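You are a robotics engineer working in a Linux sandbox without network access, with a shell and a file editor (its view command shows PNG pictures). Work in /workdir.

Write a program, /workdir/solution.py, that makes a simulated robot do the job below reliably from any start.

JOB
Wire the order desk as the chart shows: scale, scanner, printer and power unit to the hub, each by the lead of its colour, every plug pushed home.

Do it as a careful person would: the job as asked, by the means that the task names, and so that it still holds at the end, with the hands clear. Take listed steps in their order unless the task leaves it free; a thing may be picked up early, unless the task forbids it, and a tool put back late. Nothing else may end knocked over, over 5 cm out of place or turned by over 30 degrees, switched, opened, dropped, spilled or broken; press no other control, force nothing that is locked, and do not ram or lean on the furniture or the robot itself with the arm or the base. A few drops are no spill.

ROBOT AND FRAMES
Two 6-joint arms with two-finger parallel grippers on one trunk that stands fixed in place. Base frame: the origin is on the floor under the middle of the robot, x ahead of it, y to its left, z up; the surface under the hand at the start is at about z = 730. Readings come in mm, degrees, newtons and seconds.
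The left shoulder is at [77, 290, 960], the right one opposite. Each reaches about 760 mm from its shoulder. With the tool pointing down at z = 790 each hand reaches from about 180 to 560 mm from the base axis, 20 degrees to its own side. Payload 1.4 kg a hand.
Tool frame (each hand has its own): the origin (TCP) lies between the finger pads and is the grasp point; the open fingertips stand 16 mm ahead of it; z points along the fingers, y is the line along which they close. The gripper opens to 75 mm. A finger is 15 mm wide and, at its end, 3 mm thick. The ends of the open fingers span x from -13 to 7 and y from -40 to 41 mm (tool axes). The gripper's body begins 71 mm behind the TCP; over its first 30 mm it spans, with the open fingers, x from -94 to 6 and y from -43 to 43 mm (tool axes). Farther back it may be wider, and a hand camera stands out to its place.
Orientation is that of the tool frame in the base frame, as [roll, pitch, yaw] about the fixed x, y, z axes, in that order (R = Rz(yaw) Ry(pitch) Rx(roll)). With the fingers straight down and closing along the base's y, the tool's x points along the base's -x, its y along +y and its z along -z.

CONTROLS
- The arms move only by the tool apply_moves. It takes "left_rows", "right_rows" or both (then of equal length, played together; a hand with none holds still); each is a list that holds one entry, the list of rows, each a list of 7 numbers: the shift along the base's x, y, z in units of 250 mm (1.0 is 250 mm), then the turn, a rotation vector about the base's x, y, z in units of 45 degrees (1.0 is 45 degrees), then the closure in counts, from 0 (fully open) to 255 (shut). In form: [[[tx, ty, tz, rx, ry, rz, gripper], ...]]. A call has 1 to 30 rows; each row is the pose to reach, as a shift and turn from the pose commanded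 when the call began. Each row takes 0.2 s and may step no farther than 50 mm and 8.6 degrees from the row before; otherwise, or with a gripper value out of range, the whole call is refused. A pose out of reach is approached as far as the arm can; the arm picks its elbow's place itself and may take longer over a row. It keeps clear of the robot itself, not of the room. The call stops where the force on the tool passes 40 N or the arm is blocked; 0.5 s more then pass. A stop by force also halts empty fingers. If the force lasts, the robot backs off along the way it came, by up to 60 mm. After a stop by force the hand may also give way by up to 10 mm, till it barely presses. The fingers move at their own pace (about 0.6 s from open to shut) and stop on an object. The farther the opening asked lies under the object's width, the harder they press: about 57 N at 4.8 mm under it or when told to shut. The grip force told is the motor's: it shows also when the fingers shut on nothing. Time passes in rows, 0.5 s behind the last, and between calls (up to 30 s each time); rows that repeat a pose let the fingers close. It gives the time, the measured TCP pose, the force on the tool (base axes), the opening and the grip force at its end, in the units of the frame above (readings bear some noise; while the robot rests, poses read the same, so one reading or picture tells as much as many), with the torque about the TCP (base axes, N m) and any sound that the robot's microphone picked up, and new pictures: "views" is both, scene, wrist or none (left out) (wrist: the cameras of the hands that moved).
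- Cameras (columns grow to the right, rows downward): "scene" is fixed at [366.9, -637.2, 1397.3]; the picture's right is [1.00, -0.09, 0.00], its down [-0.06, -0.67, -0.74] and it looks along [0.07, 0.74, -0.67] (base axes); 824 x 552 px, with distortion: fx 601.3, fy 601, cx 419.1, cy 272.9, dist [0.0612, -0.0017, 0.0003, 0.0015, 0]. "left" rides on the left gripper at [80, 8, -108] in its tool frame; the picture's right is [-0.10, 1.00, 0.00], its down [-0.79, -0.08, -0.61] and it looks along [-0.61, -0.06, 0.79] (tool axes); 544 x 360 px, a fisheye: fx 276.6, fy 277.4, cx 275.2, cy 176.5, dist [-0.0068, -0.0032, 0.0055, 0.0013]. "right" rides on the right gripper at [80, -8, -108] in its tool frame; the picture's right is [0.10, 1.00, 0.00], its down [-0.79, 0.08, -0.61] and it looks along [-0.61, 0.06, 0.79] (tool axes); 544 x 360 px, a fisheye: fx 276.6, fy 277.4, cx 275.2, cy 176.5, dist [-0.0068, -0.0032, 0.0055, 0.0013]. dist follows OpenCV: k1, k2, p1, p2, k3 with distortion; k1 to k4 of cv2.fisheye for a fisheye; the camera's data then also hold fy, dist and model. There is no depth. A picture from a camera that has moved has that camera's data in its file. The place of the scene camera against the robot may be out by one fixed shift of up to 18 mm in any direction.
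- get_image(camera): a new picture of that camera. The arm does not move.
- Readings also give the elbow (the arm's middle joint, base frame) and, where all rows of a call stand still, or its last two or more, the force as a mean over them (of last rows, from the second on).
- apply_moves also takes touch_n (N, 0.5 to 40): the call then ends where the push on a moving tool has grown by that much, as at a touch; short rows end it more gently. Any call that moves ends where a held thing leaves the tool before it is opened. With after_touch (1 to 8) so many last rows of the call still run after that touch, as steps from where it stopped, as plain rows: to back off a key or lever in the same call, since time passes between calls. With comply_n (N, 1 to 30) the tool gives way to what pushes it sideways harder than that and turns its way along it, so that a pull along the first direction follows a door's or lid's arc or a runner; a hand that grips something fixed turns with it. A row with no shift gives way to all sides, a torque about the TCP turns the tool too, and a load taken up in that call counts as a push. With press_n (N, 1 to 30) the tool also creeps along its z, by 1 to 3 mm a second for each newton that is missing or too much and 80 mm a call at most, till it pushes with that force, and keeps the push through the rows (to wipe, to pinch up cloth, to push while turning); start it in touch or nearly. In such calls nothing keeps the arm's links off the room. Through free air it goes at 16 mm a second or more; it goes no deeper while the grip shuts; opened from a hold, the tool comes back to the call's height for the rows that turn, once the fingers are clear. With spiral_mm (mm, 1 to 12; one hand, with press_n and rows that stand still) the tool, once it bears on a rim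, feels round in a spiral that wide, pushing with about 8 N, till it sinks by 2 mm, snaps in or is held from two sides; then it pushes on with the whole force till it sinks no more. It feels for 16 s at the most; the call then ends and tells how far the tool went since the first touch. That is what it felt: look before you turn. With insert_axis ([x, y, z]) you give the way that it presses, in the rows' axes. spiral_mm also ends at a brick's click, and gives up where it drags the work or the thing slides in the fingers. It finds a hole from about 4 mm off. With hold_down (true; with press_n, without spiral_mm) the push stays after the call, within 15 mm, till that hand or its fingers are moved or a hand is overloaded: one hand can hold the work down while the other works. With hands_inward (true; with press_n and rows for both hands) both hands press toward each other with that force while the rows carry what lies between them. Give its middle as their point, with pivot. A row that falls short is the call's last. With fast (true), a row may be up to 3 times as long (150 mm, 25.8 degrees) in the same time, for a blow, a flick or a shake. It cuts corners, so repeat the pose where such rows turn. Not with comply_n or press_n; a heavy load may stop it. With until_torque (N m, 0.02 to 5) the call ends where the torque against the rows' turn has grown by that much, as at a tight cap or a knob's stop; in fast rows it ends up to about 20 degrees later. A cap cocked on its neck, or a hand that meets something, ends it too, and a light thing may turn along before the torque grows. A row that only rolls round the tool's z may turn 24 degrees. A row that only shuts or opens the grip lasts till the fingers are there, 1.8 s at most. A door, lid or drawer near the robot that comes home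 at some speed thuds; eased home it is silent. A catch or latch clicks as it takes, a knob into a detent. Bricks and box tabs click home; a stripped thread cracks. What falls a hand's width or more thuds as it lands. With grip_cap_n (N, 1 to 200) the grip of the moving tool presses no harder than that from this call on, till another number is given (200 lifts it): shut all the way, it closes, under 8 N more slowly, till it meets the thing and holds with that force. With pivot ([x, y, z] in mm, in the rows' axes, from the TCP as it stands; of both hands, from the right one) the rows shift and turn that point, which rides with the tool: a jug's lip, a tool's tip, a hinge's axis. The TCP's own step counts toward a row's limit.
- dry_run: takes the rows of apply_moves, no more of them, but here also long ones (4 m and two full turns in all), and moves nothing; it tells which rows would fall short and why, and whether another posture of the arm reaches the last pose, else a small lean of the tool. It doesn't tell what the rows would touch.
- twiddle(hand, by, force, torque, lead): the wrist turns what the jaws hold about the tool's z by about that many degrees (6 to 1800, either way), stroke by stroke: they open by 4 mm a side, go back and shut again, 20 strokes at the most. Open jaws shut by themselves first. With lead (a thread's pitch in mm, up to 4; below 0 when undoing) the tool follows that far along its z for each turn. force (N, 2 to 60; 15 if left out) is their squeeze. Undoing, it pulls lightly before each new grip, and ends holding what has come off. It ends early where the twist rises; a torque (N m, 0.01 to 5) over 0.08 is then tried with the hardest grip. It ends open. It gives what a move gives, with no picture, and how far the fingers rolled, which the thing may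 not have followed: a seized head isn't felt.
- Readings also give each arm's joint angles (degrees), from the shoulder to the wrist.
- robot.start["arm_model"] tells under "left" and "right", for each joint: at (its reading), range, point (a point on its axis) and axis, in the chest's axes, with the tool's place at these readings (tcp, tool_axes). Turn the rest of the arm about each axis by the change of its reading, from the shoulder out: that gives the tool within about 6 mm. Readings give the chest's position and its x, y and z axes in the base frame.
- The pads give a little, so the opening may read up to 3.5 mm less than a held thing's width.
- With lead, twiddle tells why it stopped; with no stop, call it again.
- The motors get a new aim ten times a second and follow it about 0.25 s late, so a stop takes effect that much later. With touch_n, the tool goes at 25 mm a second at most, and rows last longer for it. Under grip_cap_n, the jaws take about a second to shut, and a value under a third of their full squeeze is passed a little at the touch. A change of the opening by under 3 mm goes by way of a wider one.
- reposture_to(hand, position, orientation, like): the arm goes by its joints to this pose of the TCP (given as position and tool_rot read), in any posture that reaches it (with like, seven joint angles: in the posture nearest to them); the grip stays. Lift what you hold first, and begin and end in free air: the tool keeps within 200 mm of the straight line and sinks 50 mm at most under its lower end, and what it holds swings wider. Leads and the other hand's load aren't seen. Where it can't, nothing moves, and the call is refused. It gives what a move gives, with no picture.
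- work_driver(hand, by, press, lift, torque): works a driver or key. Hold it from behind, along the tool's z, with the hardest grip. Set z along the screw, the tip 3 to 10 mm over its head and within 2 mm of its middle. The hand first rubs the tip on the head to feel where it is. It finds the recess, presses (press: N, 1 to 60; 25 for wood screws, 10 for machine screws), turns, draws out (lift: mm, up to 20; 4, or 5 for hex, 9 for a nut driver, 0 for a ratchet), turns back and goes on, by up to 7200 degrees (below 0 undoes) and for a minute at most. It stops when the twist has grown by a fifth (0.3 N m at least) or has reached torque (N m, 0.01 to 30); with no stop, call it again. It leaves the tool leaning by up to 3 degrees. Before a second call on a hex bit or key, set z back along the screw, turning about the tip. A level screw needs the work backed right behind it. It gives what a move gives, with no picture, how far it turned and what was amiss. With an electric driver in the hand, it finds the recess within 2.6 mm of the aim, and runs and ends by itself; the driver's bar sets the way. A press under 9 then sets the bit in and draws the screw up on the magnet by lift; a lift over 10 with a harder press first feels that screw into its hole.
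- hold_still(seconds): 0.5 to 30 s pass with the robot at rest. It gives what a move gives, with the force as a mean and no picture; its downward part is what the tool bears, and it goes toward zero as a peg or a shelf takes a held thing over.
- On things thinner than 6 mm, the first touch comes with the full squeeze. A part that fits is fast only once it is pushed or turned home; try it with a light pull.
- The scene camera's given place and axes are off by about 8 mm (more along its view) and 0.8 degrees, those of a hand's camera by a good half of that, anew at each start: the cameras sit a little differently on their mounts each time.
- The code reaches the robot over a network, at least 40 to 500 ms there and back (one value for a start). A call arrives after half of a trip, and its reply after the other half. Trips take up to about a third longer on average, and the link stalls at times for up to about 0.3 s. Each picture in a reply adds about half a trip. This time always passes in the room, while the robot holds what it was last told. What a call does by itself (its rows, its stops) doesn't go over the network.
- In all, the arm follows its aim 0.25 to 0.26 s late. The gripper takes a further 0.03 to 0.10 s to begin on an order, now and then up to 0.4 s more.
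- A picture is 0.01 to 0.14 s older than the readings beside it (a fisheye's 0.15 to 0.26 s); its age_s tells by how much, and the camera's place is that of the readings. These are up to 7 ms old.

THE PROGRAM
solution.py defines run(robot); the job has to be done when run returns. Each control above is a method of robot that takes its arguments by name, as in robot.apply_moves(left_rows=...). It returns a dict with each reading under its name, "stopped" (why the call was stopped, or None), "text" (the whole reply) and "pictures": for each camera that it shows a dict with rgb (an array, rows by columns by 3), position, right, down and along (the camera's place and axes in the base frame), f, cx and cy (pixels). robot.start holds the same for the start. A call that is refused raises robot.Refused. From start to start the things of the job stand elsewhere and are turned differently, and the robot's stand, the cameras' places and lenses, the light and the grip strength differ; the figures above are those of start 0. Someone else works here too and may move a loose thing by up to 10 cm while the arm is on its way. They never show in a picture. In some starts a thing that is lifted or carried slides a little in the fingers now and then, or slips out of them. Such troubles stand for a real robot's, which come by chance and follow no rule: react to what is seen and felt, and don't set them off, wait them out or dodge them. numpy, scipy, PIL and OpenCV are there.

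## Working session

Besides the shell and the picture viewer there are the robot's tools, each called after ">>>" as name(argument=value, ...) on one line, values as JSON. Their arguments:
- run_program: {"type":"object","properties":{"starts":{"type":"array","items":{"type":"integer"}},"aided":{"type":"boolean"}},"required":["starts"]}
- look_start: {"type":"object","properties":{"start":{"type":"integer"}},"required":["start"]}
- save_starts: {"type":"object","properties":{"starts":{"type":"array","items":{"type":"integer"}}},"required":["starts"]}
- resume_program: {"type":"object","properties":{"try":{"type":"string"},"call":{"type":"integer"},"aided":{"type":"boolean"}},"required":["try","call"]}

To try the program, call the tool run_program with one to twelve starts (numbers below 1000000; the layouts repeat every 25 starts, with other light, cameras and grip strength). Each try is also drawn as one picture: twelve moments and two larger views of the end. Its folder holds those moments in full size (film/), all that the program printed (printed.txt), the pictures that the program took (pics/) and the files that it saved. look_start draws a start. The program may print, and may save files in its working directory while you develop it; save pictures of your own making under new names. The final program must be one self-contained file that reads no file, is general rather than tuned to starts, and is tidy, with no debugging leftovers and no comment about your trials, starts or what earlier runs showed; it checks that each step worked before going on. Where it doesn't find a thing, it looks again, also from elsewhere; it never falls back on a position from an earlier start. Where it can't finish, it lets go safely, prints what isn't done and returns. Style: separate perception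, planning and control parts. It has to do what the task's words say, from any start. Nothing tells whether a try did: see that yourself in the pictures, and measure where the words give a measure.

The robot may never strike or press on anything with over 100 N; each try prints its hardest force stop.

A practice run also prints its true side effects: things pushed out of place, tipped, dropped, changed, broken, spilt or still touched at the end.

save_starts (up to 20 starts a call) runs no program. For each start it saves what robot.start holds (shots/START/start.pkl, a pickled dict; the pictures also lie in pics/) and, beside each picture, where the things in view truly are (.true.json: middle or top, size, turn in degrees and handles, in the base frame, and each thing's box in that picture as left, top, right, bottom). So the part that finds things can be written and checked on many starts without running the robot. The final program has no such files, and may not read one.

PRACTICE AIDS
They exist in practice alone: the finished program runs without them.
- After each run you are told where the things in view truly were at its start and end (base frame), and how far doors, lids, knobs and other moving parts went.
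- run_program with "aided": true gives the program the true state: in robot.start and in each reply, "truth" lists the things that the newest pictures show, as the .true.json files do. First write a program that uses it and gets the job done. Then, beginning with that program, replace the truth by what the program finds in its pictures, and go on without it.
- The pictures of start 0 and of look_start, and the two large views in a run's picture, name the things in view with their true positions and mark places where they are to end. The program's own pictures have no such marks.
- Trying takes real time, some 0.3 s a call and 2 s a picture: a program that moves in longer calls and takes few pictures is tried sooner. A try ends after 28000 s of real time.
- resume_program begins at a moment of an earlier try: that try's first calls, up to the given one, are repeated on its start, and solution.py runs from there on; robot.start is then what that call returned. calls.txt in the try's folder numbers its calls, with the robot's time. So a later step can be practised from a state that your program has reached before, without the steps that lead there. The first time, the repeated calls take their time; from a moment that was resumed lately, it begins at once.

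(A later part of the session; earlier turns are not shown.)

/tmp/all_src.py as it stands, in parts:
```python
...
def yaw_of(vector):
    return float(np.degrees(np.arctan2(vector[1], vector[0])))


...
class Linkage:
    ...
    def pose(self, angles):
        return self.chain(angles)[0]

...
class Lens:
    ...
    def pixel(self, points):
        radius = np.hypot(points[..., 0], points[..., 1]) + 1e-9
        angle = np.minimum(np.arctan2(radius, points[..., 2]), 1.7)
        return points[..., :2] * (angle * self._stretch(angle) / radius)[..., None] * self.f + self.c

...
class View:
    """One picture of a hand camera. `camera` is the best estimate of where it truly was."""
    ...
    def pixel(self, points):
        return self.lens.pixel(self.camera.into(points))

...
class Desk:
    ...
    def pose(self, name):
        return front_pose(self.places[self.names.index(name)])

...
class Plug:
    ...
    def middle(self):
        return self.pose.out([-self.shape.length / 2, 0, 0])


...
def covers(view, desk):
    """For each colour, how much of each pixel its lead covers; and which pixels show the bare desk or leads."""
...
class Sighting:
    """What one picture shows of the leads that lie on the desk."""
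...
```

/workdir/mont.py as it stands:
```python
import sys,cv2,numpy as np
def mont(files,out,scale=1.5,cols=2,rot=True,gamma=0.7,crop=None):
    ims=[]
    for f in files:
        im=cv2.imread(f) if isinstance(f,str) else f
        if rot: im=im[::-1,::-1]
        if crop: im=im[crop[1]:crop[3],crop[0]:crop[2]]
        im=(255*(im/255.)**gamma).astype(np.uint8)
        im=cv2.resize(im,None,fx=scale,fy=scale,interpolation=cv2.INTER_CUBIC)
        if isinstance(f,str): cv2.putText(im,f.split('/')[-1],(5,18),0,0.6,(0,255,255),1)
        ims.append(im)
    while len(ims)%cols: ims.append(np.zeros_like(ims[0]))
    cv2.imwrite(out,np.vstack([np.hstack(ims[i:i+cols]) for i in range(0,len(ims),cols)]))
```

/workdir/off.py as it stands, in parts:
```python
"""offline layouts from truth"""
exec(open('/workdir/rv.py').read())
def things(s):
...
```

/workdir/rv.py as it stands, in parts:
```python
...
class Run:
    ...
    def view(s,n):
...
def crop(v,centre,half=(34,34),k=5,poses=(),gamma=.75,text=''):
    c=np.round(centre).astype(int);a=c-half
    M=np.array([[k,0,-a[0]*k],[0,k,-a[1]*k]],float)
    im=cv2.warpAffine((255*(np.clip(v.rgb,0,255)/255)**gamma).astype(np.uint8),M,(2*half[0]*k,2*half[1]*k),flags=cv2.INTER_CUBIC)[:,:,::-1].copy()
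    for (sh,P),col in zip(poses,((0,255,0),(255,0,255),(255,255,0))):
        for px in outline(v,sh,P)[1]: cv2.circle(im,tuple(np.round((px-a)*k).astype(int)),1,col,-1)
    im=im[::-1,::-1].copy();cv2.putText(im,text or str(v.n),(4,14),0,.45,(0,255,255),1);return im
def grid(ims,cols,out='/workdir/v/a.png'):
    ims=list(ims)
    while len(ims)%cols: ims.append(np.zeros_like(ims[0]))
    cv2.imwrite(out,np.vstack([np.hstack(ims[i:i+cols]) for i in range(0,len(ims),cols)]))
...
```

>>> run_program(starts=[26,27,28,30,31,32,33,34,36,37,38,40], aided=true)

```text
start 26: the program ran to its end; ended at 577 s after 434 calls; force stops 0; side effects: none; picture: runs/022_start26/film.png
truly, at the start (base frame, mm): red lead middle [307.0, -57.0, 736.0]; red plug middle [405.0, -50.0, 736.0], turned -109.0 degrees; red plug middle [374.0, -120.0, 735.0], turned -107.0 degrees; yellow lead middle [244.0, 230.0, 732.0]; yellow plug middle [342.0, 317.0, 734.0], turned -91.0 degrees; yellow plug middle [341.0, 141.0, 735.0], turned -91.0 degrees; blue lead middle [266.0, -309.0, 732.0]; blue plug middle [378.0, -381.0, 736.0], turned -82.0 degrees; blue plug middle [352.0, -207.0, 736.0], turned -82.0 degrees; white lead middle [310.0, -58.0, 733.0]; white plug middle [407.0, -84.0, 736.0], turned -87.0 degrees; white plug middle [384.0, -12.0, 736.0], turned -83.0 degrees; postal scale middle [576.0, 231.0, 768.0], turned -91.0 degrees; slip printer middle [563.0, -307.0, 794.0], turned -84.0 degrees
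truly, at the end (base frame, mm): red lead middle [337.0, 56.0, 752.0]; red plug middle [423.0, 91.0, 770.0], turned -90.0 degrees; red plug middle [420.0, 19.0, 770.0], turned -90.0 degrees; yellow lead middle [352.0, 77.0, 757.0]; yellow plug middle [469.0, 168.0, 770.0], turned -90.0 degrees; yellow plug middle [420.0, -27.0, 770.0], turned -90.0 degrees; blue lead middle [348.0, -177.0, 748.0]; blue plug middle [463.0, -262.0, 770.0], turned -85.0 degrees; blue plug middle [422.0, -74.0, 770.0], turned -89.0 degrees; white lead middle [335.0, -156.0, 760.0]; white plug middle [421.0, -191.0, 770.0], turned -90.0 degrees; white plug middle [421.0, -119.0, 770.0], turned -91.0 degrees; slip printer middle [568.0, -301.0, 794.0], turned -88.0 degrees; postal scale middle [576.0, 231.0, 768.0], turned -91.0 degrees
7 setbacks; All eight plugs are home.

start 27: the program ran to its end; ended at 320 s after 241 calls; force stops 0; side effects: none; picture: runs/022_start27/film.png
truly, at the start (base frame, mm): red lead middle [310.0, -3.0, 733.0]; red plug middle [404.0, -24.0, 736.0], turned -125.0 degrees; red plug middle [361.0, -82.0, 735.0], turned -125.0 degrees; yellow lead middle [275.0, 203.0, 732.0]; yellow plug middle [396.0, 254.0, 734.0], turned -109.0 degrees; yellow plug middle [338.0, 87.0, 735.0], turned -109.0 degrees; blue lead middle [253.0, -359.0, 732.0]; blue plug middle [363.0, -434.0, 736.0], turned -83.0 degrees; blue plug middle [341.0, -259.0, 736.0], turned -83.0 degrees; white lead middle [285.0, -198.0, 733.0]; white plug middle [377.0, -216.0, 736.0], turned -78.0 degrees; white plug middle [363.0, -146.0, 736.0], turned -78.0 degrees; slip printer middle [545.0, -360.0, 794.0], turned -91.0 degrees; postal scale middle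 [591.0, 190.0, 768.0], turned -89.0 degrees
truly, at the end (base frame, mm): red lead middle [385.0, 5.0, 759.0]; red plug middle [473.0, 41.0, 770.0], turned -91.0 degrees; red plug middle [470.0, -31.0, 770.0], turned -90.0 degrees; yellow lead middle [387.0, 25.0, 748.0]; yellow plug middle [486.0, 125.0, 769.0], turned -89.0 degrees; yellow plug middle [470.0, -77.0, 770.0], turned -90.0 degrees; blue lead middle [363.0, -214.0, 748.0]; blue plug middle [443.0, -315.0, 770.0], turned -91.0 degrees; blue plug middle [472.0, -123.0, 770.0], turned -90.0 degrees; white lead middle [385.0, -204.0, 757.0]; white plug middle [471.0, -241.0, 770.0], turned -90.0 degrees; white plug middle [471.0, -169.0, 770.0], turned -90.0 degrees; slip printer middle [545.0, -360.0, 794.0], turned -91.0 degrees; postal scale middle [591.0, 190.0, 768.0], turned -89.0 degrees
0 setbacks; All eight plugs are home.

start 28: the program ran to its end; ended at 446 s after 290 calls; force stops 0; side effects: none; picture: runs/022_start28/film.png
truly, at the start (base frame, mm): red lead middle [408.0, 231.0, 734.0]; red plug middle [461.0, 312.0, 736.0], turned -54.0 degrees; red plug middle [501.0, 244.0, 735.0], turned -59.0 degrees; yellow lead middle [407.0, 350.0, 732.0]; yellow plug middle [457.0, 470.0, 734.0], turned -65.0 degrees; yellow plug middle [534.0, 312.0, 735.0], turned -64.0 degrees; blue lead middle [344.0, -190.0, 732.0]; blue plug middle [450.0, -272.0, 736.0], turned -87.0 degrees; blue plug middle [439.0, -96.0, 736.0], turned -87.0 degrees; white lead middle [390.0, -19.0, 733.0]; white plug middle [473.0, -63.0, 736.0], turned -95.0 degrees; white plug middle [480.0, 9.0, 736.0], turned -95.0 degrees; postal scale middle [675.0, 377.0, 768.0], turned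 -87.0 degrees
truly, at the end (base frame, mm): red lead middle [436.0, 204.0, 753.0]; red plug middle [523.0, 240.0, 770.0], turned -89.0 degrees; red plug middle [521.0, 169.0, 770.0], turned -90.0 degrees; yellow lead middle [459.0, 235.0, 755.0]; yellow plug middle [577.0, 327.0, 770.0], turned -93.0 degrees; yellow plug middle [521.0, 123.0, 770.0], turned -90.0 degrees; blue lead middle [448.0, -20.0, 756.0]; blue plug middle [567.0, -117.0, 770.0], turned -105.0 degrees; blue plug middle [522.0, 77.0, 770.0], turned -90.0 degrees; white lead middle [436.0, -4.0, 754.0]; white plug middle [521.0, -41.0, 770.0], turned -90.0 degrees; white plug middle [521.0, 31.0, 770.0], turned -90.0 degrees; slip printer middle [654.0, -187.0, 794.0], turned -105.0 degrees; postal scale middle [687.0, 385.0, 768.0], turned -93.0 degrees
2 setbacks; All eight plugs are home.

start 30: the program ran to its end; ended at 357 s after 247 calls; force stops 0; side effects: none; picture: runs/022_start30/film.png
truly, at the start (base frame, mm): red lead middle [329.0, 176.0, 733.0]; red plug middle [412.0, 224.0, 736.0], turned -82.0 degrees; red plug middle [420.0, 152.0, 735.0], turned -82.0 degrees; yellow lead middle [327.0, 325.0, 732.0]; yellow plug middle [394.0, 438.0, 734.0], turned -73.0 degrees; yellow plug middle [447.0, 271.0, 735.0], turned -73.0 degrees; blue lead middle [322.0, -173.0, 732.0]; blue plug middle [448.0, -218.0, 736.0], turned -68.0 degrees; blue plug middle [384.0, -59.0, 736.0], turned -73.0 degrees; white lead middle [402.0, 3.0, 733.0]; white plug middle [481.0, -49.0, 736.0], turned -102.0 degrees; white plug middle [494.0, 22.0, 736.0], turned -100.0 degrees; postal scale middle [671.0, 379.0, 768.0], turned -87.0 degrees; slip printer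 middle [631.0, -186.0, 794.0], turned -107.0 degrees
truly, at the end (base frame, mm): red lead middle [435.0, 204.0, 756.0]; red plug middle [523.0, 241.0, 770.0], turned -90.0 degrees; red plug middle [520.0, 169.0, 769.0], turned -90.0 degrees; yellow lead middle [458.0, 233.0, 747.0]; yellow plug middle [574.0, 326.0, 770.0], turned -92.0 degrees; yellow plug middle [520.0, 123.0, 768.0], turned -90.0 degrees; blue lead middle [436.0, -12.0, 754.0]; blue plug middle [546.0, -114.0, 770.0], turned -107.0 degrees; blue plug middle [523.0, 77.0, 770.0], turned -90.0 degrees; white lead middle [436.0, -5.0, 753.0]; white plug middle [521.0, -41.0, 770.0], turned -90.0 degrees; white plug middle [521.0, 31.0, 770.0], turned -91.0 degrees; slip printer middle [631.0, -186.0, 794.0], turned -107.0 degrees; postal scale middle [682.0, 386.0, 768.0], turned -92.0 degrees
0 setbacks; All eight plugs are home.

start 31: the program ran to its end; ended at 329 s after 253 calls; force stops 1, the hardest at 40 N; side effects: none; picture: runs/022_start31/film.png
truly, at the start (base frame, mm): red lead middle [300.0, -64.0, 733.0]; red plug middle [381.0, -14.0, 736.0], turned -80.0 degrees; red plug middle [391.0, -85.0, 735.0], turned -80.0 degrees; yellow lead middle [309.0, 114.0, 732.0]; yellow plug middle [383.0, 223.0, 734.0], turned -77.0 degrees; yellow plug middle [425.0, 52.0, 735.0], turned -76.0 degrees; blue lead middle [265.0, -302.0, 732.0]; blue plug middle [333.0, -416.0, 736.0], turned -108.0 degrees; blue plug middle [388.0, -249.0, 736.0], turned -108.0 degrees; white lead middle [270.0, -165.0, 733.0]; white plug middle [357.0, -202.0, 736.0], turned -90.0 degrees; white plug middle [357.0, -130.0, 736.0], turned -90.0 degrees; slip printer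 middle [567.0, -372.0, 794.0], turned -98.0 degrees; postal scale middle [558.0, 176.0, 768.0], turned -90.0 degrees
truly, at the end (base frame, mm): red lead middle [385.0, 4.0, 757.0]; red plug middle [473.0, 40.0, 770.0], turned -89.0 degrees; red plug middle [470.0, -31.0, 770.0], turned -90.0 degrees; yellow lead middle [368.0, 15.0, 749.0]; yellow plug middle [452.0, 112.0, 770.0], turned -90.0 degrees; yellow plug middle [470.0, -77.0, 770.0], turned -90.0 degrees; blue lead middle [377.0, -213.0, 748.0]; blue plug middle [475.0, -311.0, 770.0], turned -99.0 degrees; blue plug middle [472.0, -123.0, 770.0], turned -90.0 degrees; white lead middle [385.0, -205.0, 759.0]; white plug middle [471.0, -241.0, 770.0], turned -90.0 degrees; white plug middle [471.0, -169.0, 770.0], turned -90.0 degrees; slip printer middle [569.0, -371.0, 794.0], turned -99.0 degrees; postal scale middle [558.0, 176.0, 768.0], turned -90.0 degrees
0 setbacks; All eight plugs are home.

start 32: the program ran to its end; ended at 547 s after 332 calls; force stops 0; side effects: none; picture: runs/022_start32/film.png
truly, at the start (base frame, mm): red lead middle [325.0, 70.0, 733.0]; red plug middle [406.0, 119.0, 736.0], turned -81.0 degrees; red plug middle [416.0, 48.0, 735.0], turned -81.0 degrees; yellow lead middle [214.0, 81.0, 732.0]; yellow plug middle [288.0, 189.0, 734.0], turned -77.0 degrees; yellow plug middle [330.0, 18.0, 735.0], turned -77.0 degrees; blue lead middle [305.0, -373.0, 732.0]; blue plug middle [424.0, -433.0, 736.0], turned -75.0 degrees; blue plug middle [380.0, -263.0, 736.0], turned -75.0 degrees; white lead middle [332.0, -44.0, 733.0]; white plug middle [414.0, -89.0, 736.0], turned -96.0 degrees; white plug middle [422.0, -18.0, 736.0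], turned -96.0 degrees; postal scale middle [563.0, 253.0, 768.0], turned -78.0 degrees; slip printer middle [568.0, -311.0, 794.0], turned -92.0 degrees
truly, at the end (base frame, mm): red lead middle [385.0, 55.0, 758.0]; red plug middle [473.0, 91.0, 770.0], turned -90.0 degrees; red plug middle [470.0, 19.0, 770.0], turned -90.0 degrees; yellow lead middle [379.0, 64.0, 748.0]; yellow plug middle [474.0, 169.0, 769.0], turned -78.0 degrees; yellow plug middle [471.0, -27.0, 770.0], turned -90.0 degrees; blue lead middle [375.0, -161.0, 753.0]; blue plug middle [467.0, -263.0, 770.0], turned -92.0 degrees; blue plug middle [472.0, -73.0, 770.0], turned -90.0 degrees; white lead middle [386.0, -158.0, 756.0]; white plug middle [471.0, -191.0, 770.0], turned -90.0 degrees; white plug middle [471.0, -119.0, 770.0], turned -90.0 degrees; slip printer middle [568.0, -311.0, 794.0], turned -92.0 degrees; postal scale middle [564.0, 253.0, 768.0], turned -78.0 degrees
2 setbacks; All eight plugs are home.

start 33: the program ran to its end; ended at 625 s after 460 calls; force stops 0; side effects: none; picture: runs/022_start33/film.png
truly, at the start (base frame, mm): red lead middle [295.0, 66.0, 733.0]; red plug middle [355.0, 141.0, 736.0], turned -61.0 degrees; red plug middle [388.0, 77.0, 735.0], turned -60.0 degrees; yellow lead middle [313.0, 287.0, 732.0]; yellow plug middle [402.0, 384.0, 734.0], turned -85.0 degrees; yellow plug middle [419.0, 209.0, 735.0], turned -85.0 degrees; blue lead middle [277.0, -255.0, 732.0]; blue plug middle [407.0, -283.0, 736.0], turned -61.0 degrees; blue plug middle [321.0, -129.0, 736.0], turned -61.0 degrees; white lead middle [335.0, -66.0, 733.0]; white plug middle [426.0, -87.0, 736.0], turned -80.0 degrees;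 white plug middle [414.0, -16.0, 736.0], turned -80.0 degrees; slip printer middle [587.0, -212.0, 794.0], turned -88.0 degrees; postal scale middle [566.0, 339.0, 768.0], turned -88.0 degrees
truly, at the end (base frame, mm): red lead middle [385.0, 154.0, 756.0]; red plug middle [473.0, 191.0, 769.0], turned -90.0 degrees; red plug middle [470.0, 119.0, 770.0], turned -90.0 degrees; yellow lead middle [374.0, 171.0, 749.0]; yellow plug middle [462.0, 272.0, 770.0], turned -88.0 degrees; yellow plug middle [471.0, 73.0, 770.0], turned -90.0 degrees; blue lead middle [384.0, -75.0, 749.0]; blue plug middle [483.0, -172.0, 770.0], turned -88.0 degrees; blue plug middle [473.0, 27.0, 770.0], turned -90.0 degrees; white lead middle [385.0, -54.0, 758.0]; white plug middle [471.0, -91.0, 770.0], turned -91.0 degrees; white plug middle [471.0, -19.0, 770.0], turned -90.0 degrees; postal scale middle [566.0, 339.0, 768.0], turned -88.0 degrees; slip printer middle [587.0, -212.0, 794.0], turned -88.0 degrees
4 setbacks; All eight plugs are home.

start 34: the program ran to its end; ended at 632 s after 389 calls; force stops 1, the hardest at 40 N; side effects: none; picture: runs/022_start34/film.png
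truly, at the start (base frame, mm): red lead middle [372.0, 10.0, 733.0]; red plug middle [452.0, 63.0, 736.0], turned -78.0 degrees; red plug middle [464.0, -7.0, 735.0], turned -78.0 degrees; yellow lead middle [272.0, 95.0, 733.0]; yellow plug middle [353.0, 197.0, 734.0], turned -81.0 degrees; yellow plug middle [384.0, 23.0, 736.0], turned -81.0 degrees; blue lead middle [370.0, -386.0, 732.0]; blue plug middle [502.0, -409.0, 736.0], turned -59.0 degrees; blue plug middle [410.0, -259.0, 736.0], turned -59.0 degrees; white lead middle [368.0, -100.0, 733.0]; white plug middle [455.0, -133.0, 736.0], turned -88.0 degrees; white plug middle [453.0, -61.0, 736.0], turned -88.0 degrees; postal scale middle [595.0, 224.0, 768.0], turned -90.0 degrees; slip printer middle [658.0, -308.0, 794.0], turned -84.0 degrees
truly, at the end (base frame, mm): red lead middle [435.0, 55.0, 755.0]; red plug middle [523.0, 91.0, 770.0], turned -90.0 degrees; red plug middle [520.0, 19.0, 769.0], turned -90.0 degrees; yellow lead middle [412.0, 62.0, 748.0]; yellow plug middle [490.0, 160.0, 769.0], turned -90.0 degrees; yellow plug middle [520.0, -28.0, 770.0], turned -89.0 degrees; blue lead middle [442.0, -179.0, 755.0]; blue plug middle [551.0, -275.0, 770.0], turned -84.0 degrees; blue plug middle [522.0, -73.0, 770.0], turned -90.0 degrees; white lead middle [436.0, -158.0, 755.0]; white plug middle [521.0, -191.0, 770.0], turned -90.0 degrees; white plug middle [521.0, -119.0, 770.0], turned -90.0 degrees; postal scale middle [596.0, 224.0, 768.0], turned -90.0 degrees; slip printer middle [658.0, -308.0, 794.0], turned -84.0 degrees
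6 setbacks; All eight plugs are home.

start 36: the program ran to its end; ended at 402 s after 280 calls; force stops 0; side effects: none; picture: runs/022_start36/film.png
truly, at the start (base frame, mm): red lead middle [284.0, 51.0, 733.0]; red plug middle [375.0, 78.0, 736.0], turned -96.0 degrees; red plug middle [366.0, 6.0, 735.0], turned -96.0 degrees; yellow lead middle [327.0, 300.0, 732.0]; yellow plug middle [418.0, 395.0, 734.0], turned -86.0 degrees; yellow plug middle [432.0, 219.0, 735.0], turned -86.0 degrees; blue lead middle [243.0, -229.0, 733.0]; blue plug middle [352.0, -307.0, 736.0], turned -84.0 degrees; blue plug middle [333.0, -131.0, 736.0], turned -84.0 degrees; white lead middle [343.0, -134.0, 733.0]; white plug middle [437.0, -133.0, 736.0], turned -67.0 degrees; white plug middle [409.0, -67.0, 736.0], turned -67.0 degrees; slip printer middle [554.0, -268.0, 794.0], turned -101.0 degrees; postal scale middle [592.0, 306.0, 768.0], turned -74.0 degrees
truly, at the end (base frame, mm): red lead middle [390.0, 115.0, 752.0]; red plug middle [473.0, 141.0, 770.0], turned -91.0 degrees; red plug middle [470.0, 69.0, 769.0], turned -90.0 degrees; yellow lead middle [394.0, 123.0, 750.0]; yellow plug middle [509.0, 224.0, 770.0], turned -77.0 degrees; yellow plug middle [471.0, 23.0, 770.0], turned -90.0 degrees; blue lead middle [370.0, -106.0, 749.0]; blue plug middle [462.0, -206.0, 770.0], turned -101.0 degrees; blue plug middle [473.0, -23.0, 770.0], turned -90.0 degrees; white lead middle [385.0, -105.0, 759.0]; white plug middle [471.0, -141.0, 770.0], turned -90.0 degrees; white plug middle [471.0, -69.0, 770.0], turned -90.0 degrees; slip printer middle [554.0, -268.0, 794.0], turned -101.0 degrees; postal scale middle [598.0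, 310.0, 768.0], turned -77.0 degrees
1 setbacks; All eight plugs are home.

start 37: the program ran to its end; ended at 495 s after 363 calls; force stops 0; side effects: none; picture: runs/022_start37/film.png
truly, at the start (base frame, mm): red lead middle [387.0, 130.0, 733.0]; red plug middle [483.0, 121.0, 736.0], turned -117.0 degrees; red plug middle [447.0, 58.0, 735.0], turned -117.0 degrees; yellow lead middle [344.0, 296.0, 732.0]; yellow plug middle [449.0, 374.0, 734.0], turned -96.0 degrees; yellow plug middle [433.0, 199.0, 735.0], turned -96.0 degrees; blue lead middle [373.0, -111.0, 732.0]; blue plug middle [470.0, -202.0, 736.0], turned -92.0 degrees; blue plug middle [475.0, -26.0, 736.0], turned -92.0 degrees; white lead middle [412.0, -102.0, 733.0]; white plug middle [492.0, -151.0, 736.0], turned -99.0 degrees; white plug middle [503.0, -80.0, 736.0], turned -99.0 degrees; postal scale middle [637.0, 340.0, 768.0], turned -84.0 degrees
truly, at the end (base frame, mm): red lead middle [456.0, 117.0, 763.0]; red plug middle [523.0, 191.0, 770.0], turned -89.0 degrees; red plug middle [520.0, 119.0, 769.0], turned -90.0 degrees; yellow lead middle [436.0, 171.0, 749.0]; yellow plug middle [539.0, 264.0, 770.0], turned -84.0 degrees; yellow plug middle [520.0, 73.0, 770.0], turned -91.0 degrees; blue lead middle [430.0, -71.0, 748.0]; blue plug middle [529.0, -163.0, 770.0], turned -87.0 degrees; blue plug middle [522.0, 27.0, 770.0], turned -90.0 degrees; white lead middle [435.0, -54.0, 759.0]; white plug middle [521.0, -91.0, 770.0], turned -91.0 degrees; white plug middle [521.0, -19.0, 770.0], turned -90.0 degrees; slip printer middle [633.0, -203.0, 794.0], turned -88.0 degrees; postal scale middle [637.0, 340.0, 768.0], turned -84.0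 degrees
3 setbacks; All eight plugs are home.

start 38: the program ran to its end; ended at 453 s after 285 calls; force stops 1, the hardest at 40 N; side effects: none; picture: runs/022_start38/film.png
truly, at the start (base frame, mm): red lead middle [351.0, 13.0, 733.0]; red plug middle [430.0, 66.0, 736.0], turned -78.0 degrees; red plug middle [443.0, -5.0, 735.0], turned -78.0 degrees; yellow lead middle [232.0, 189.0, 732.0]; yellow plug middle [343.0, 259.0, 734.0], turned -100.0 degrees; yellow plug middle [314.0, 85.0, 735.0], turned -100.0 degrees; blue lead middle [318.0, -338.0, 732.0]; blue plug middle [419.0, -424.0, 736.0], turned -89.0 degrees; blue plug middle [417.0, -248.0, 736.0], turned -89.0 degrees; white lead middle [364.0, -146.0, 733.0]; white plug middle [458.0, -144.0, 736.0], turned -66.0 degrees; white plug middle [429.0, -78.0, 736.0], turned -66.0 degrees; slip printer middle [591.0, -318.0, 794.0], turned -94.0 degrees; postal scale middle [567.0, 246.0, 768.0], turned -70.0 degrees
truly, at the end (base frame, mm): red lead middle [385.0, 54.0, 760.0]; red plug middle [473.0, 91.0, 770.0], turned -90.0 degrees; red plug middle [470.0, 19.0, 770.0], turned -90.0 degrees; yellow lead middle [389.0, 73.0, 749.0]; yellow plug middle [491.0, 178.0, 770.0], turned -79.0 degrees; yellow plug middle [470.0, -27.0, 770.0], turned -90.0 degrees; blue lead middle [387.0, -171.0, 748.0]; blue plug middle [493.0, -266.0, 770.0], turned -94.0 degrees; blue plug middle [472.0, -74.0, 770.0], turned -89.0 degrees; white lead middle [385.0, -155.0, 757.0]; white plug middle [471.0, -191.0, 770.0], turned -90.0 degrees; white plug middle [471.0, -119.0, 770.0], turned -90.0 degrees; slip printer middle [592.0, -318.0, 794.0], turned -94.0 degrees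; postal scale middle [583.0, 261.0, 768.0], turned -79.0 degrees
0 setbacks; All eight plugs are home.

start 40: the program ran to its end; ended at 345 s after 253 calls; force stops 0; side effects: none; picture: runs/022_start40/film.png
truly, at the start (base frame, mm): red lead middle [370.0, 97.0, 733.0]; red plug middle [470.0, 94.0, 736.0], turned -120.0 degrees; red plug middle [432.0, 33.0, 735.0], turned -120.0 degrees; yellow lead middle [304.0, 258.0, 732.0]; yellow plug middle [423.0, 313.0, 734.0], turned -107.0 degrees; yellow plug middle [372.0, 145.0, 735.0], turned -107.0 degrees; blue lead middle [339.0, -200.0, 732.0]; blue plug middle [399.0, -319.0, 736.0], turned -112.0 degrees; blue plug middle [465.0, -155.0, 736.0], turned -112.0 degrees; white lead middle [370.0, -40.0, 733.0]; white plug middle [438.0, -105.0, 736.0], turned -111.0 degrees; white plug middle [464.0, -38.0, 736.0], turned -111.0 degrees; slip printer middle [618.0, -260.0, 794.0], turned -93.0 degrees; postal scale middle [607.0, 272.0, 768.0], turned -90.0 degrees
truly, at the end (base frame, mm): red lead middle [436.0, 93.0, 759.0]; red plug middle [523.0, 140.0, 770.0], turned -89.0 degrees; red plug middle [520.0, 69.0, 770.0], turned -90.0 degrees; yellow lead middle [417.0, 113.0, 749.0]; yellow plug middle [501.0, 209.0, 770.0], turned -90.0 degrees; yellow plug middle [521.0, 23.0, 770.0], turned -90.0 degrees; blue lead middle [423.0, -114.0, 753.0]; blue plug middle [518.0, -210.0, 770.0], turned -93.0 degrees; blue plug middle [522.0, -23.0, 770.0], turned -90.0 degrees; white lead middle [436.0, -103.0, 755.0]; white plug middle [521.0, -141.0, 770.0], turned -90.0 degrees; white plug middle [521.0, -69.0, 770.0], turned -91.0 degrees; postal scale middle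 [607.0, 272.0, 768.0], turned -90.0 degrees; slip printer middle [618.0, -260.0, 794.0], turned -93.0 degrees
1 setbacks; All eight plugs are home.
```

```bash
cd /workdir; cat > sb.sh <<'EOF'
#!/bin/bash
# setbacks of a run number, each with its step
for d in /workdir/runs/$1_start*; do awk -v d="${d##*/}" '/^STEP/{s=$0; if ($5=="unplug"||$5=="press") print d, s} /^SETBACK/{print d, s, "=>", $0} /^CONTRARY|END CRASH|END cut/{print d,$0} /^    #.*(force|leant|out of reach|pop|thud|left the)/{print d, $1, substr($0, index($0,"gap"), 150)}' $d/log.txt | sed -E 's/ real=[0-9]+//; s/cost //; s/\[ *([-0-9]+)\. +([-0-9]+)\. +[0-9]+\.\]/(\1,\2)/g; s/STEP //; s/SETBACK //; s/^[0-9]+_start//' | cut -c1-170; done
EOF
chmod +x sb.sh; ./sb.sh 022
```

```text
26 #46 t=60 plug r/hub left tilt 46 5.8 (362,-100) yaw -63  => the plug has slid in the fingers
26 #192 t=259 plug b/pri right tilt 42 3.9 (379,-383) yaw 6  => the plug is out of reach
26 #223 t=299 plug b/hub right tilt 50 4.9 (353,-207) yaw 10  => the plug is out of reach
26 #229 t=307 plug b/pri right tilt 42 6.5 (379,-382) yaw 6  => the plug is out of reach
26 #253 t=335 unplug w/pow right tilt 42 8.1 (422,-192) yaw -0 SPOT (380,-152)
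26 #263 gap 10.2 ["right hand out of reach, approached as far as the arm can: row 7 (row 7: the arm would meet the robot's body; short by 12.0 mm and 2.0 degr
26 #253 t=335 unplug w/pow right tilt 42 8.1 (422,-192) yaw -0 SPOT (380,-152) => the plug does not come out
26 #269 t=356 plug b/hub left tilt 50 9.1 (353,-203) yaw -16  => the plug is not where it was seen
26 #303 t=406 plug b/hub left tilt 50 10.3 (352,-203) yaw -20  => the fingers do not get down to the plug
26 #314 t=425 unplug w/pow right tilt 42 10.3 (422,-192) yaw -0 SPOT (360,-152)
26 #323 gap 10.2 ['heard: pop']
28 #22 t=36 plug w/pow right tilt 42 3.3 (475,-64) yaw -6  => the plug is out of reach
28 #28 t=46 plug y/hub left tilt 46 3.5 (537,310) yaw 24  => the plug sits badly in the fingers
31 #176 gap 25.8 ['stopped in row 2 (right hand): the force on the tool passed its limit at 40 N (the readings are from after the stop); the commanded pose is
32 #48 t=80 plug w/hub right tilt 42 1.1 (423,-33) yaw 45  => the plug is out of reach
32 #181 t=305 plug w/hub right tilt 42 4.3 (423,-33) yaw 46  => the plug is not where it was seen
33 #148 t=194 unplug w/pow right tilt 42 7.0 (469,-90) yaw -0 SPOT (428,-70)
33 #157 gap 10.2 ['heard: pop']
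33 #199 t=263 unplug w/pow right tilt 42 9.7 (469,-90) yaw -0 SPOT (428,-70)
33 #208 gap 10.5 ['heard: pop']
33 #299 t=400 plug y/hub left tilt 42 6.6 (418,211) yaw 27  => the fingers do not hold the plug
33 #315 t=425 plug y/hub right tilt 42 8.9 (414,211) yaw 31  => the fingers do not get down to the plug
33 #329 t=446 move y/hub left tilt 20 8.6 (414,211) yaw 31 SPOT (428,74) => the fingers do not hold the plug
33 #345 t=471 plug y/hub left tilt 42 8.0 (409,215) yaw 34  => the plug sits badly in the fingers
34 #107 t=176 plug w/hub right tilt 42 2.9 (458,-69) yaw 38  => the plug is out of reach
34 #172 t=285 plug y/sca left tilt 42 1.0 (362,190) yaw 50  => the plug is out of reach
34 #180 t=299 plug w/hub right tilt 42 3.4 (457,-69) yaw 38  => the plug is not where it was seen
34 #213 t=353 move w/hub right tilt 35 4.2 (458,-69) yaw 38 SPOT (479,-123) => the plug is out of reach
34 #255 t=420 plug w/hub right tilt 42 5.8 (458,-69) yaw 39  => the plug is out of reach
34 #284 t=465 unplug b/hub right tilt 42 7.3 (522,-77) yaw -0 SPOT (498,-157)
34 #294 gap 13.9 ['heard: pop', 'stopped in row 7 (right hand): the force on the tool passed its limit at 40 N (the readings are from after the stop); the com
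34 #284 t=465 unplug b/hub right tilt 42 7.3 (522,-77) yaw -0 SPOT (498,-157) => stopped in row 7 (right hand): the force on the tool passed its limit at 40 N (the readin
34 CONTRARY #298 b/hub False
34 CONTRARY #308 b/hub False
34 #335 gap 25.7 ["right hand out of reach, approached as far as the arm can: row 1 (row 1: the arm can't take that pose from this posture; short by 0.0 mm an
36 #195 t=283 plug b/hub right tilt 42 1.9 (360,-104) yaw 15  => the plug has slid in the fingers
37 #217 t=301 plug y/hub left tilt 42 3.4 (434,190) yaw 27  => something is in the hand's way
37 #245 t=338 plug y/hub right tilt 42 9.5 (464,76) yaw -21  => the plug is not where it was seen
37 #276 t=380 plug y/hub left tilt 42 4.0 (462,75) yaw -19  => the plug sits badly in the fingers
38 #17 gap 0.0 ['stopped in row 10 (left hand): the force on the tool passed its limit at 40 N (the readings are from after the stop); the commanded pose is 
40 #181 t=249 plug b/hub right tilt 42 4.7 (466,-156) yaw -23  => the fingers do not get down to the plug
```

```bash
cd /workdir && cat > lg.sh <<'EOF'
#!/bin/bash
# log of one step: lg.sh 022_start26 192
awk -v n="#$2" '/^STEP/{on=($2==n)} /^CHECKPOINT/{on=0} on' /workdir/runs/$1/log.txt | sed -E 's/array\(//g; s/ +/ /g; s/np.float64//g' | cut -c1-${3:-170}
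EOF
chmod +x lg.sh; ./lg.sh 022_start26 192; ./lg.sh 022_start28 22; ./lg.sh 022_start32 48;  ./lg.sh 022_start32 181; ./lg.sh 022_start34 107; ./lg.sh 022_start34 172
```

```text
STEP #192 t=259 real=534 plug b/pri right tilt 42 cost 3.9 [ 379. -383. 736.] yaw 6 
 #193 t=261 l 3 [311.2, 121.3, 869.0] F [0.6, -0.7, -1.4] gap 74.2 
 #194 t=263 r 6 [364.4, -385.9, 781.5] F [-0.1, 0.3, 1.4] gap 26.4 
 look #195 r {'hub': 4, 'power': 9, 'printer': 12} [ 0.43 -2.31 -1.08 -1.31 -1.26 7.03]
 sight [('network', 0.61, [-9.29, 0.27, 0.13]))]
SETBACK the plug is out of reach
STEP #22 t=36 real=58 plug w/pow right tilt 42 cost 3.3 [475. -64. 736.] yaw -6 
 #23 t=40 r 6 [461.0, -63.3, 779.3] F [0.1, -0.2, 1.1] gap 23.9 
 look #24 r {'hub': 40, 'power': 4, 'printer': 10} [-1.21 -2.49 -0.71 -2.28 1.51 5.36]
 sight [('barrel', 0.69, [-4.11, 0.08, 0.22]))]
SETBACK the plug is out of reach
STEP #48 t=80 real=136 plug w/hub right tilt 42 cost 1.1 [423. -33. 736.] yaw 45 
 #49 t=85 l 6 [310.1, 306.3, 869.6] F [2.6, -0.9, 0.3] gap 75.0 
 #50 t=88 r 10 [409.9, -43.8, 780.8] F [0.1, -0.6, 0.2] gap 24.2 
 look #51 r {'hub': 31, 'scale': 4} [ 1.5 0.46 1.18 -0.87 -6.3 1.4 ]
 sight [('barrel', 0.62, [-4.78, -4.75, 0.05]))]
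SETBACK the plug is out of reach
STEP #181 t=305 real=540 plug w/hub right tilt 42 cost 4.3 [423. -33. 736.] yaw 46 
 #182 t=308 l 3 [308.9, 305.1, 870.9] F [0.3, -0.2, -0.6] gap 75.0 
 #183 t=311 r 10 [414.9, -45.1, 781.9] F [-0.6, 0.9, 0.3] gap 24.3 
 look #184 r {'hub': 25} [ 1.53 0.28 1.43 -2.4 -4.31 1.52]
 sight []
SETBACK the plug is not where it was seen
STEP #107 t=176 real=344 plug w/hub right tilt 42 cost 2.9 [458. -69. 736.] yaw 38 
 #108 t=181 r 9 [445.2, -74.2, 775.2] F [-3.4, -1.6, 0.9] gap 23.9 
 look #109 r {'hub': 27, 'power': 6} [ 2.51 -2.65 -2.05 -4.25 -1.65 10.17]
 sight [('barrel', 0.69, [-4.37, -3.23, 0.15]))]
SETBACK the plug is out of reach
STEP #172 t=285 real=567 plug y/sca left tilt 42 cost 1.0 [362. 190. 735.] yaw 50 
 #173 t=288 r 4 [316.3, -175.1, 867.7] F [2.1, 0.7, 0.3] gap 74.7 
 #174 t=290 l 10 [352.0, 179.1, 782.8] F [-0.2, 1.0, 1.7] gap 25.7 
 look #175 l {'scanner': 8, 'scale': 16} [-0.53 2.56 0.72 0.51 4.37 -2.95]
 sight [('USB-C', 0.68, [-5.22, -5.39, 0.13]))]
SETBACK the plug is out of reach
```

```bash
cd /workdir && cat > /tmp/t3.py <<'EOF'
exec(open('/workdir/rv.py').read())
ims=[]
for d,n,col,xy in (('022_start26',195,'blue',(379,-383)),('022_start28',24,'white',(475,-64)),('022_start32',51,'white',(423,-33)),('022_start32',184,'white',(423,-33)),('022_start34',109,'white',(458,-69)),('022_start34',175,'yellow',(362,190))):
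    r=Run(d);v=r.view(n);S=Sighting(v,v.desk,[col])
    near=[p for p in S.plugs if np.linalg.norm(p.middle[:2]-xy)<30]
    print(d,n,[(p.shape.name,round(p.score,2),p.middle.round(),round(yaw_of(p.pose.R[:,0]))) for p in near])
    c=v.pixel(np.array([*xy,735.]))
    ims.append(crop(v,c,(50,50),3,[(p.shape,p.pose) for p in near],text=d[9:]+' %d'%n))
    v2=View(v.lens,dict(rgb=np.repeat((S.covers[col]*255)[...,None],3,2),position=[0,0,0],right=[1,0,0],down=[0,1,0],along=[0,0,1]),v.tool,v.gap);v2.n=n
    ims.append(crop(v2,c,(50,50),3))
grid(ims,4)
EOF
python /tmp/t3.py
```

```text
022_start26 195 [('network', np.float32(0.61), array([ 370., -382.,  736.]), -170)]
022_start28 24 [('barrel', np.float32(0.69), array([471., -64., 737.]), 174)]
022_start32 51 [('barrel', np.float32(0.62), array([418., -38., 736.]), -134)]
022_start32 184 []
022_start34 109 [('barrel', np.float32(0.69), array([453., -72., 736.]), -143)]
022_start34 175 [('USB-C', np.float32(0.68), array([357., 185., 735.]), -131)]
```

View /workdir/v/a.png

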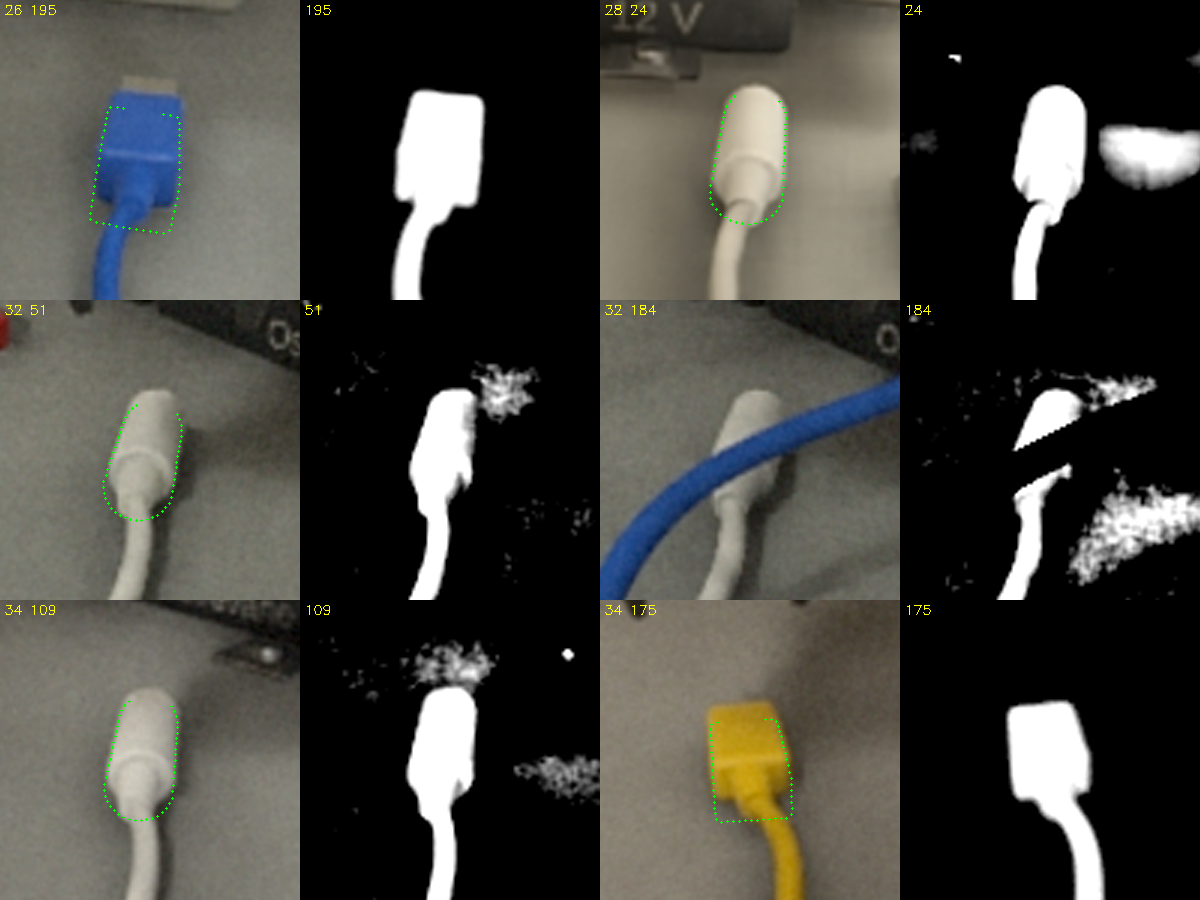

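```bash
cd /workdir && ./lg.sh 022_start33 299; ./lg.sh 022_start33 345;  ./lg.sh 022_start28 28; ./lg.sh 022_start37 217 | tail -22; ./lg.sh 022_start37 276 | head -16
```

```text
STEP #299 t=400 real=776 plug y/hub left tilt 42 cost 6.6 [418. 211. 735.] yaw 27 
 #300 t=403 r 5 [310.4, -140.6, 872.1] F [0.6, 0.1, -0.6] gap 74.8 
 #301 t=405 l 8 [406.1, 201.6, 777.0] F [-0.1, 1.6, 0.9] gap 28.2 
 look #302 l {'hub': 22, 'scanner': 5, 'scale': 13} [ 1.05 0.39 -0.93 -2.19 0.71 2.44]
 sight [('USB-A', 0.91, [0.1 , 0.58, 0.16]))]
 #303 t=406 l 2 [411.6, 207.6, 757.1] F [-0.2, -0.5, 1.5] gap 28.2 
 #304 t=407 l 2 [414.0, 205.8, 752.4] F [-0.9, 0.6, 2.8] gap 28.2 
 look #305 l {'hub': 17, 'scanner': 4, 'scale': 19} [ 1.11 0.38 -0.95 -2.33 0.81 2.62]
 closer (1.0, [0.11, 0.72, 0. ]))
 #306 t=409 l 4 [418.1, 203.1, 747.5] F [-0.3, 1.1, 1.9] gap 28.2 
 #307 t=410 l 3 [417.7, 205.1, 746.0] F [-0.7, 0.0, 0.8] gap 28.2 
 down [ 4.61 -3.54 2.71] pitch 0.1
 #308 t=416 l 1 [418.5, 206.4, 747.6] F [-0.1, 0.5, 2.5] gap 19.5 
SETBACK the fingers do not hold the plug
 #309 t=417 l 1 [416.6, 207.3, 746.6] F [0.4, -0.2, 2.3] gap 31.5 
 #310 t=419 l 5 [404.4, 205.4, 780.9] F [-0.3, 0.0, -0.7] gap 31.5 
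STEP #345 t=471 real=892 plug y/hub left tilt 42 cost 8.0 [409. 215. 735.] yaw 34 
 #346 t=474 r 5 [308.2, -138.6, 872.4] F [1.3, 1.3, 0.1] gap 75.0 
 #347 t=476 l 9 [399.9, 201.8, 777.4] F [0.1, 0.1, 0.7] gap 28.5 
 look #348 l {'hub': 17, 'scanner': 6, 'scale': 13} [ 0.94 0.42 -0.95 -2.39 0.5 2.42]
 sight [('USB-A', 0.92, [0.02, 0.72, 0.15]))]
 #349 t=478 l 2 [404.4, 209.5, 757.5] F [-1.1, 0.5, 0.8] gap 28.5 
 #350 t=479 l 2 [405.0, 208.2, 749.3] F [0.4, -0.1, 1.8] gap 28.5 
 look #351 l {'hub': 15, 'scanner': 5, 'scale': 16} [ 0.91 0.38 -0.92 -2.42 -0.14 2.5 ]
 closer (0.98, [-0.63, 0.45, 0. ]))
 #352 t=480 l 4 [407.8, 208.3, 745.3] F [0.8, -0.9, 1.9] gap 28.5 
 #353 t=482 l 3 [407.7, 208.6, 745.3] F [-1.3, -1.3, 3.5] gap 28.5 
 down [ 3.24 -4.04 1.89] pitch -0.0
 #354 t=482 l 1 [408.7, 210.8, 747.2] F [0.8, -0.6, 2.8] gap 15.8 
 look #355 l {'hub': 16, 'scanner': 5, 'scale': 18} [ 1.06 0.36 -1.1 -2.37 -1.2 2.39]
 taken gap 15.8 share 0.92 vs plan [-4.1 0.2 -2.9] [0.2 1.7 0.2] vs guess [1.1 0.2 1.4] [ 0.2 -0.2 0.2]
 #356 t=484 l 3 [395.3, 212.5, 764.2] F [0.0, 0.1, -1.4] gap 15.8 
SETBACK the plug sits badly in the fingers
 #357 t=486 r 5 [309.4, -270.4, 871.7] F [0.7, 0.3, 0.8] gap 75.0 
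 #358 t=489 l 11 [408.2, 76.1, 766.7] F [0.0, -0.1, 0.4] gap 15.8 
 look #359 l {'hub': 14, 'scanner': 13, 'power': 5, 'printer': 5, 'scale': 11} [ 1.35 -0.48 -1.03 -2.73 1.73 1.39]
 #360 t=490 l 3 [410.6, 71.7, 754.1] F [-0.2, 0.4, 0.0] gap 15.8 
 #361 t=491 l 3 [409.0, 73.7, 747.4] F [-0.4, 0.1, 1.9] gap 15.8 
 #362 t=492 l 1 [410.4, 73.6, 748.1] F [0.1, 0.0, 1.1] gap 28.8 
 #363 t=494 l 5 [403.5, 73.3, 784.5] F [0.0, 0.1, -1.1] gap 28.8 
STEP #28 t=46 real=78 plug y/hub left tilt 46 cost 3.5 [537. 310. 735.] yaw 24 
 #29 t=50 l 9 [498.4, 293.5, 768.4] F [-1.1, -0.8, 0.2] gap 28.5 
 look #30 l {'hub': 12, 'scanner': 12, 'scale': 18} [-2.13 -1.23 -2.11 -0.28 -1.13 4.16]
 sight [('USB-C', 0.59, [ 7.96, 3.12, -0.61])), ('USB-A', 0.87, [ 1.96, 1.03, -0.24]))]
 #31 t=52 l 4 [512.7, 307.3, 745.8] F [-6.4, -1.2, 1.0] gap 28.5 
 #32 t=53 l 2 [514.8, 306.8, 744.0] F [-6.2, -0.7, 5.3] gap 28.1 
 look #33 l {'hub': 5, 'scanner': 10, 'scale': 10} [-2.3 -1.29 -2.11 -0.17 -1.78 3.59]
 closer (0.9, [-0.11, 0.86, 0. ]))
 #34 t=55 l 4 [515.5, 307.1, 743.1] F [-9.8, -3.3, 12.0] gap 28.1 
 down [-12.12 3.84 1.26] pitch 0.3
 #35 t=56 l 1 [517.7, 306.6, 742.9] F [-8.3, -0.4, 6.2] gap 15.6 
 look #36 l {'hub': 5, 'scanner': 9, 'scale': 15} [-2.13 -1.19 -2.2 -0.11 -2.01 4.54]
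 taken gap 15.6 share 0.96 vs plan [11.2 -1.3 -0.2] [ 0.4 -3.7 -2. ] vs guess [ 0.5 -1.3 0.8] [ 0.3 -2.1 -2. ]
 #37 t=58 l 4 [510.9, 300.4, 757.0] F [1.5, 0.9, -1.3] gap 15.6 
SETBACK the plug sits badly in the fingers
 #38 t=60 r 4 [312.2, -232.3, 865.7] F [1.2, 0.7, 0.5] gap 74.9 
 #39 t=64 l 15 [423.0, 123.8, 763.8] F [0.3, 0.5, 0.2] gap 15.6 
 look #40 l {'hub': 14, 'scanner': 9, 'power': 9, 'printer': 11, 'scale': 20} [-1.98 -0.26 -1.79 -0.87 1.73 2.82]
 #41 t=65 l 2 [423.7, 120.8, 751.9] F [0.0, 0.0, 1.6] gap 15.6 
 #42 t=67 l 3 [426.1, 120.8, 746.4] F [0.7, -0.2, -0.1] gap 15.6 
 #43 t=68 l 1 [426.3, 120.3, 746.7] F [-0.3, -0.2, 0.7] gap 27.7 
 #44 t=70 l 5 [419.7, 119.8, 784.2] F [0.9, 0.3, -0.3] gap 27.7 
 down [1.89 0.02 1.22] pitch -0.4
 #225 t=311 l 1 [425.3, 184.8, 749.6] F [-1.3, -0.6, 1.4] gap 16.0 
 look #226 l {'hub': 29, 'scanner': 2, 'scale': 8} [ 2.19 1.22 0.27 0.38 0.98 -2.37]
 taken gap 16.0 share 0.71 vs plan [-1.2 -0. -0.8] [ 0.5 -0. -0.5] vs guess [ 0.2 -0. 0.6] [ 0.5 -0.3 -0.5]
 #227 t=313 l 3 [420.9, 183.3, 767.1] F [0.8, 0.2, -1.0] gap 16.0 
 #228 t=314 r 4 [312.3, -272.4, 874.5] F [1.4, 0.8, -0.2] gap 74.5 
 #229 t=317 l 9 [457.2, 86.4, 797.4] F [-1.2, 1.5, -0.2] gap 16.0 
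 look #230 l {'hub': 17, 'scanner': 11, 'power': 6, 'printer': 6, 'scale': 15} [ 2.7 0.9 0.64 1.01 5.4 -4.29]
 load gap 16.0 tight 0.92 [-0. -0.2 -0.2] [-0.1 0. -0.4] moved 0.1 loose 0.90 [-0.1 -0.2 -0.1] [-0.1 -0. -0.4]
 #231 t=319 l 5 [488.8, 79.4, 779.2] F [-4.1, 5.3, 0.1] gap 16.0 
 look #232 l {'hub': 16, 'scanner': 11, 'power': 5, 'printer': 4, 'scale': 12} [ 2.74 1.06 0.73 0.68 5.54 -4.81]
 load gap 16.0 tight 0.92 [-0. -0.3 -0.1] [-0.1 0.1 -0.5] moved 0.0 loose 0.94 [-0.6 -0.2 0.1] [-0.1 0.1 -0.5]
 before [-13.47 16.1 -8.1 ] room 7.7
 #233 t=321 l 8 [494.1, 72.2, 778.2] F [-3.7, 6.7, 1.0] gap 16.0 
 #234 t=323 l 8 [472.0, 70.6, 785.2] F [2.5, 2.5, -1.6] gap 16.0 
SETBACK something is in the hand's way
 #235 t=326 l 7 [445.8, 60.4, 780.8] F [1.2, 3.8, 0.7] gap 16.0 
 look #236 l {'hub': 14, 'scanner': 12, 'power': 7, 'printer': 5, 'scale': 13} [ 2.87 0.6 0.84 2.18 6.8 -5.59]
 #237 t=327 l 3 [439.8, 62.0, 763.4] F [0.6, 3.0, 1.1] gap 16.0 
 #238 t=328 l 3 [439.8, 60.4, 758.6] F [-0.1, 4.5, 2.9] gap 16.0 
 #239 t=329 l 1 [435.8, 54.6, 756.5] F [-0.2, 2.7, 0.7] gap 28.1 
 #240 t=331 l 5 [424.7, 46.5, 790.8] F [0.3, -0.1, -0.8] gap 27.7 
STEP #276 t=380 real=792 plug y/hub left tilt 42 cost 4.0 [462. 75. 735.] yaw -19 
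 #277 t=383 r 8 [311.9, -264.4, 873.1] F [0.4, 1.1, 1.2] gap 74.9 
 #278 t=386 l 10 [449.4, 77.8, 785.0] F [0.6, 0.3, -0.7] gap 28.1 
 look #279 l {'hub': 6, 'scanner': 10, 'power': 5, 'printer': 3, 'scale': 5} [ 2.11 0.89 0.62 1.22 4.02 -5.76]
 sight [('USB-A', 0.87, [ 1.57, -1.98, -0.31]))]
 #280 t=387 l 2 [457.4, 71.1, 770.1] F [-0.9, 1.4, 0.7] gap 28.1 
 #281 t=388 l 2 [457.0, 71.2, 761.9] F [0.0, 0.4, 1.5] gap 28.1 
 look #282 l {'hub': 4, 'scanner': 11, 'power': 5, 'printer': 5, 'scale': 3} [ 2.26 0.9 0.58 1.71 4.13 -5.48]
 closer (0.92, [0.69, 0.38, 0. ]))
 #283 t=390 l 4 [458.2, 71.5, 755.6] F [-0.5, 0.8, 1.2] gap 28.1 
 #284 t=391 l 3 [458.0, 71.2, 754.5] F [0.3, -0.1, 2.2] gap 28.1 
 down [4.07 1.13 3.12] pitch -1.9
 #285 t=392 l 1 [457.4, 71.6, 754.2] F [0.6, 1.1, 1.9] gap 15.6 
 look #286 l {'scanner': 11, 'power': 5, 'printer': 5, 'scale': 3} [ 2.28 1.03 0.73 1.94 4.66 -5.01]
 taken gap 15.6 share 0.88 vs plan [-3.4 0.1 -3.8] [0.2 3.7 2.7] vs guess [ 0.4 0.1 -0.1] [0.2 2.4 2.7]
 #287 t=394 l 3 [448.0, 72.6, 772.5] F [1.3, -0.1, -0.3] gap 15.6 
```

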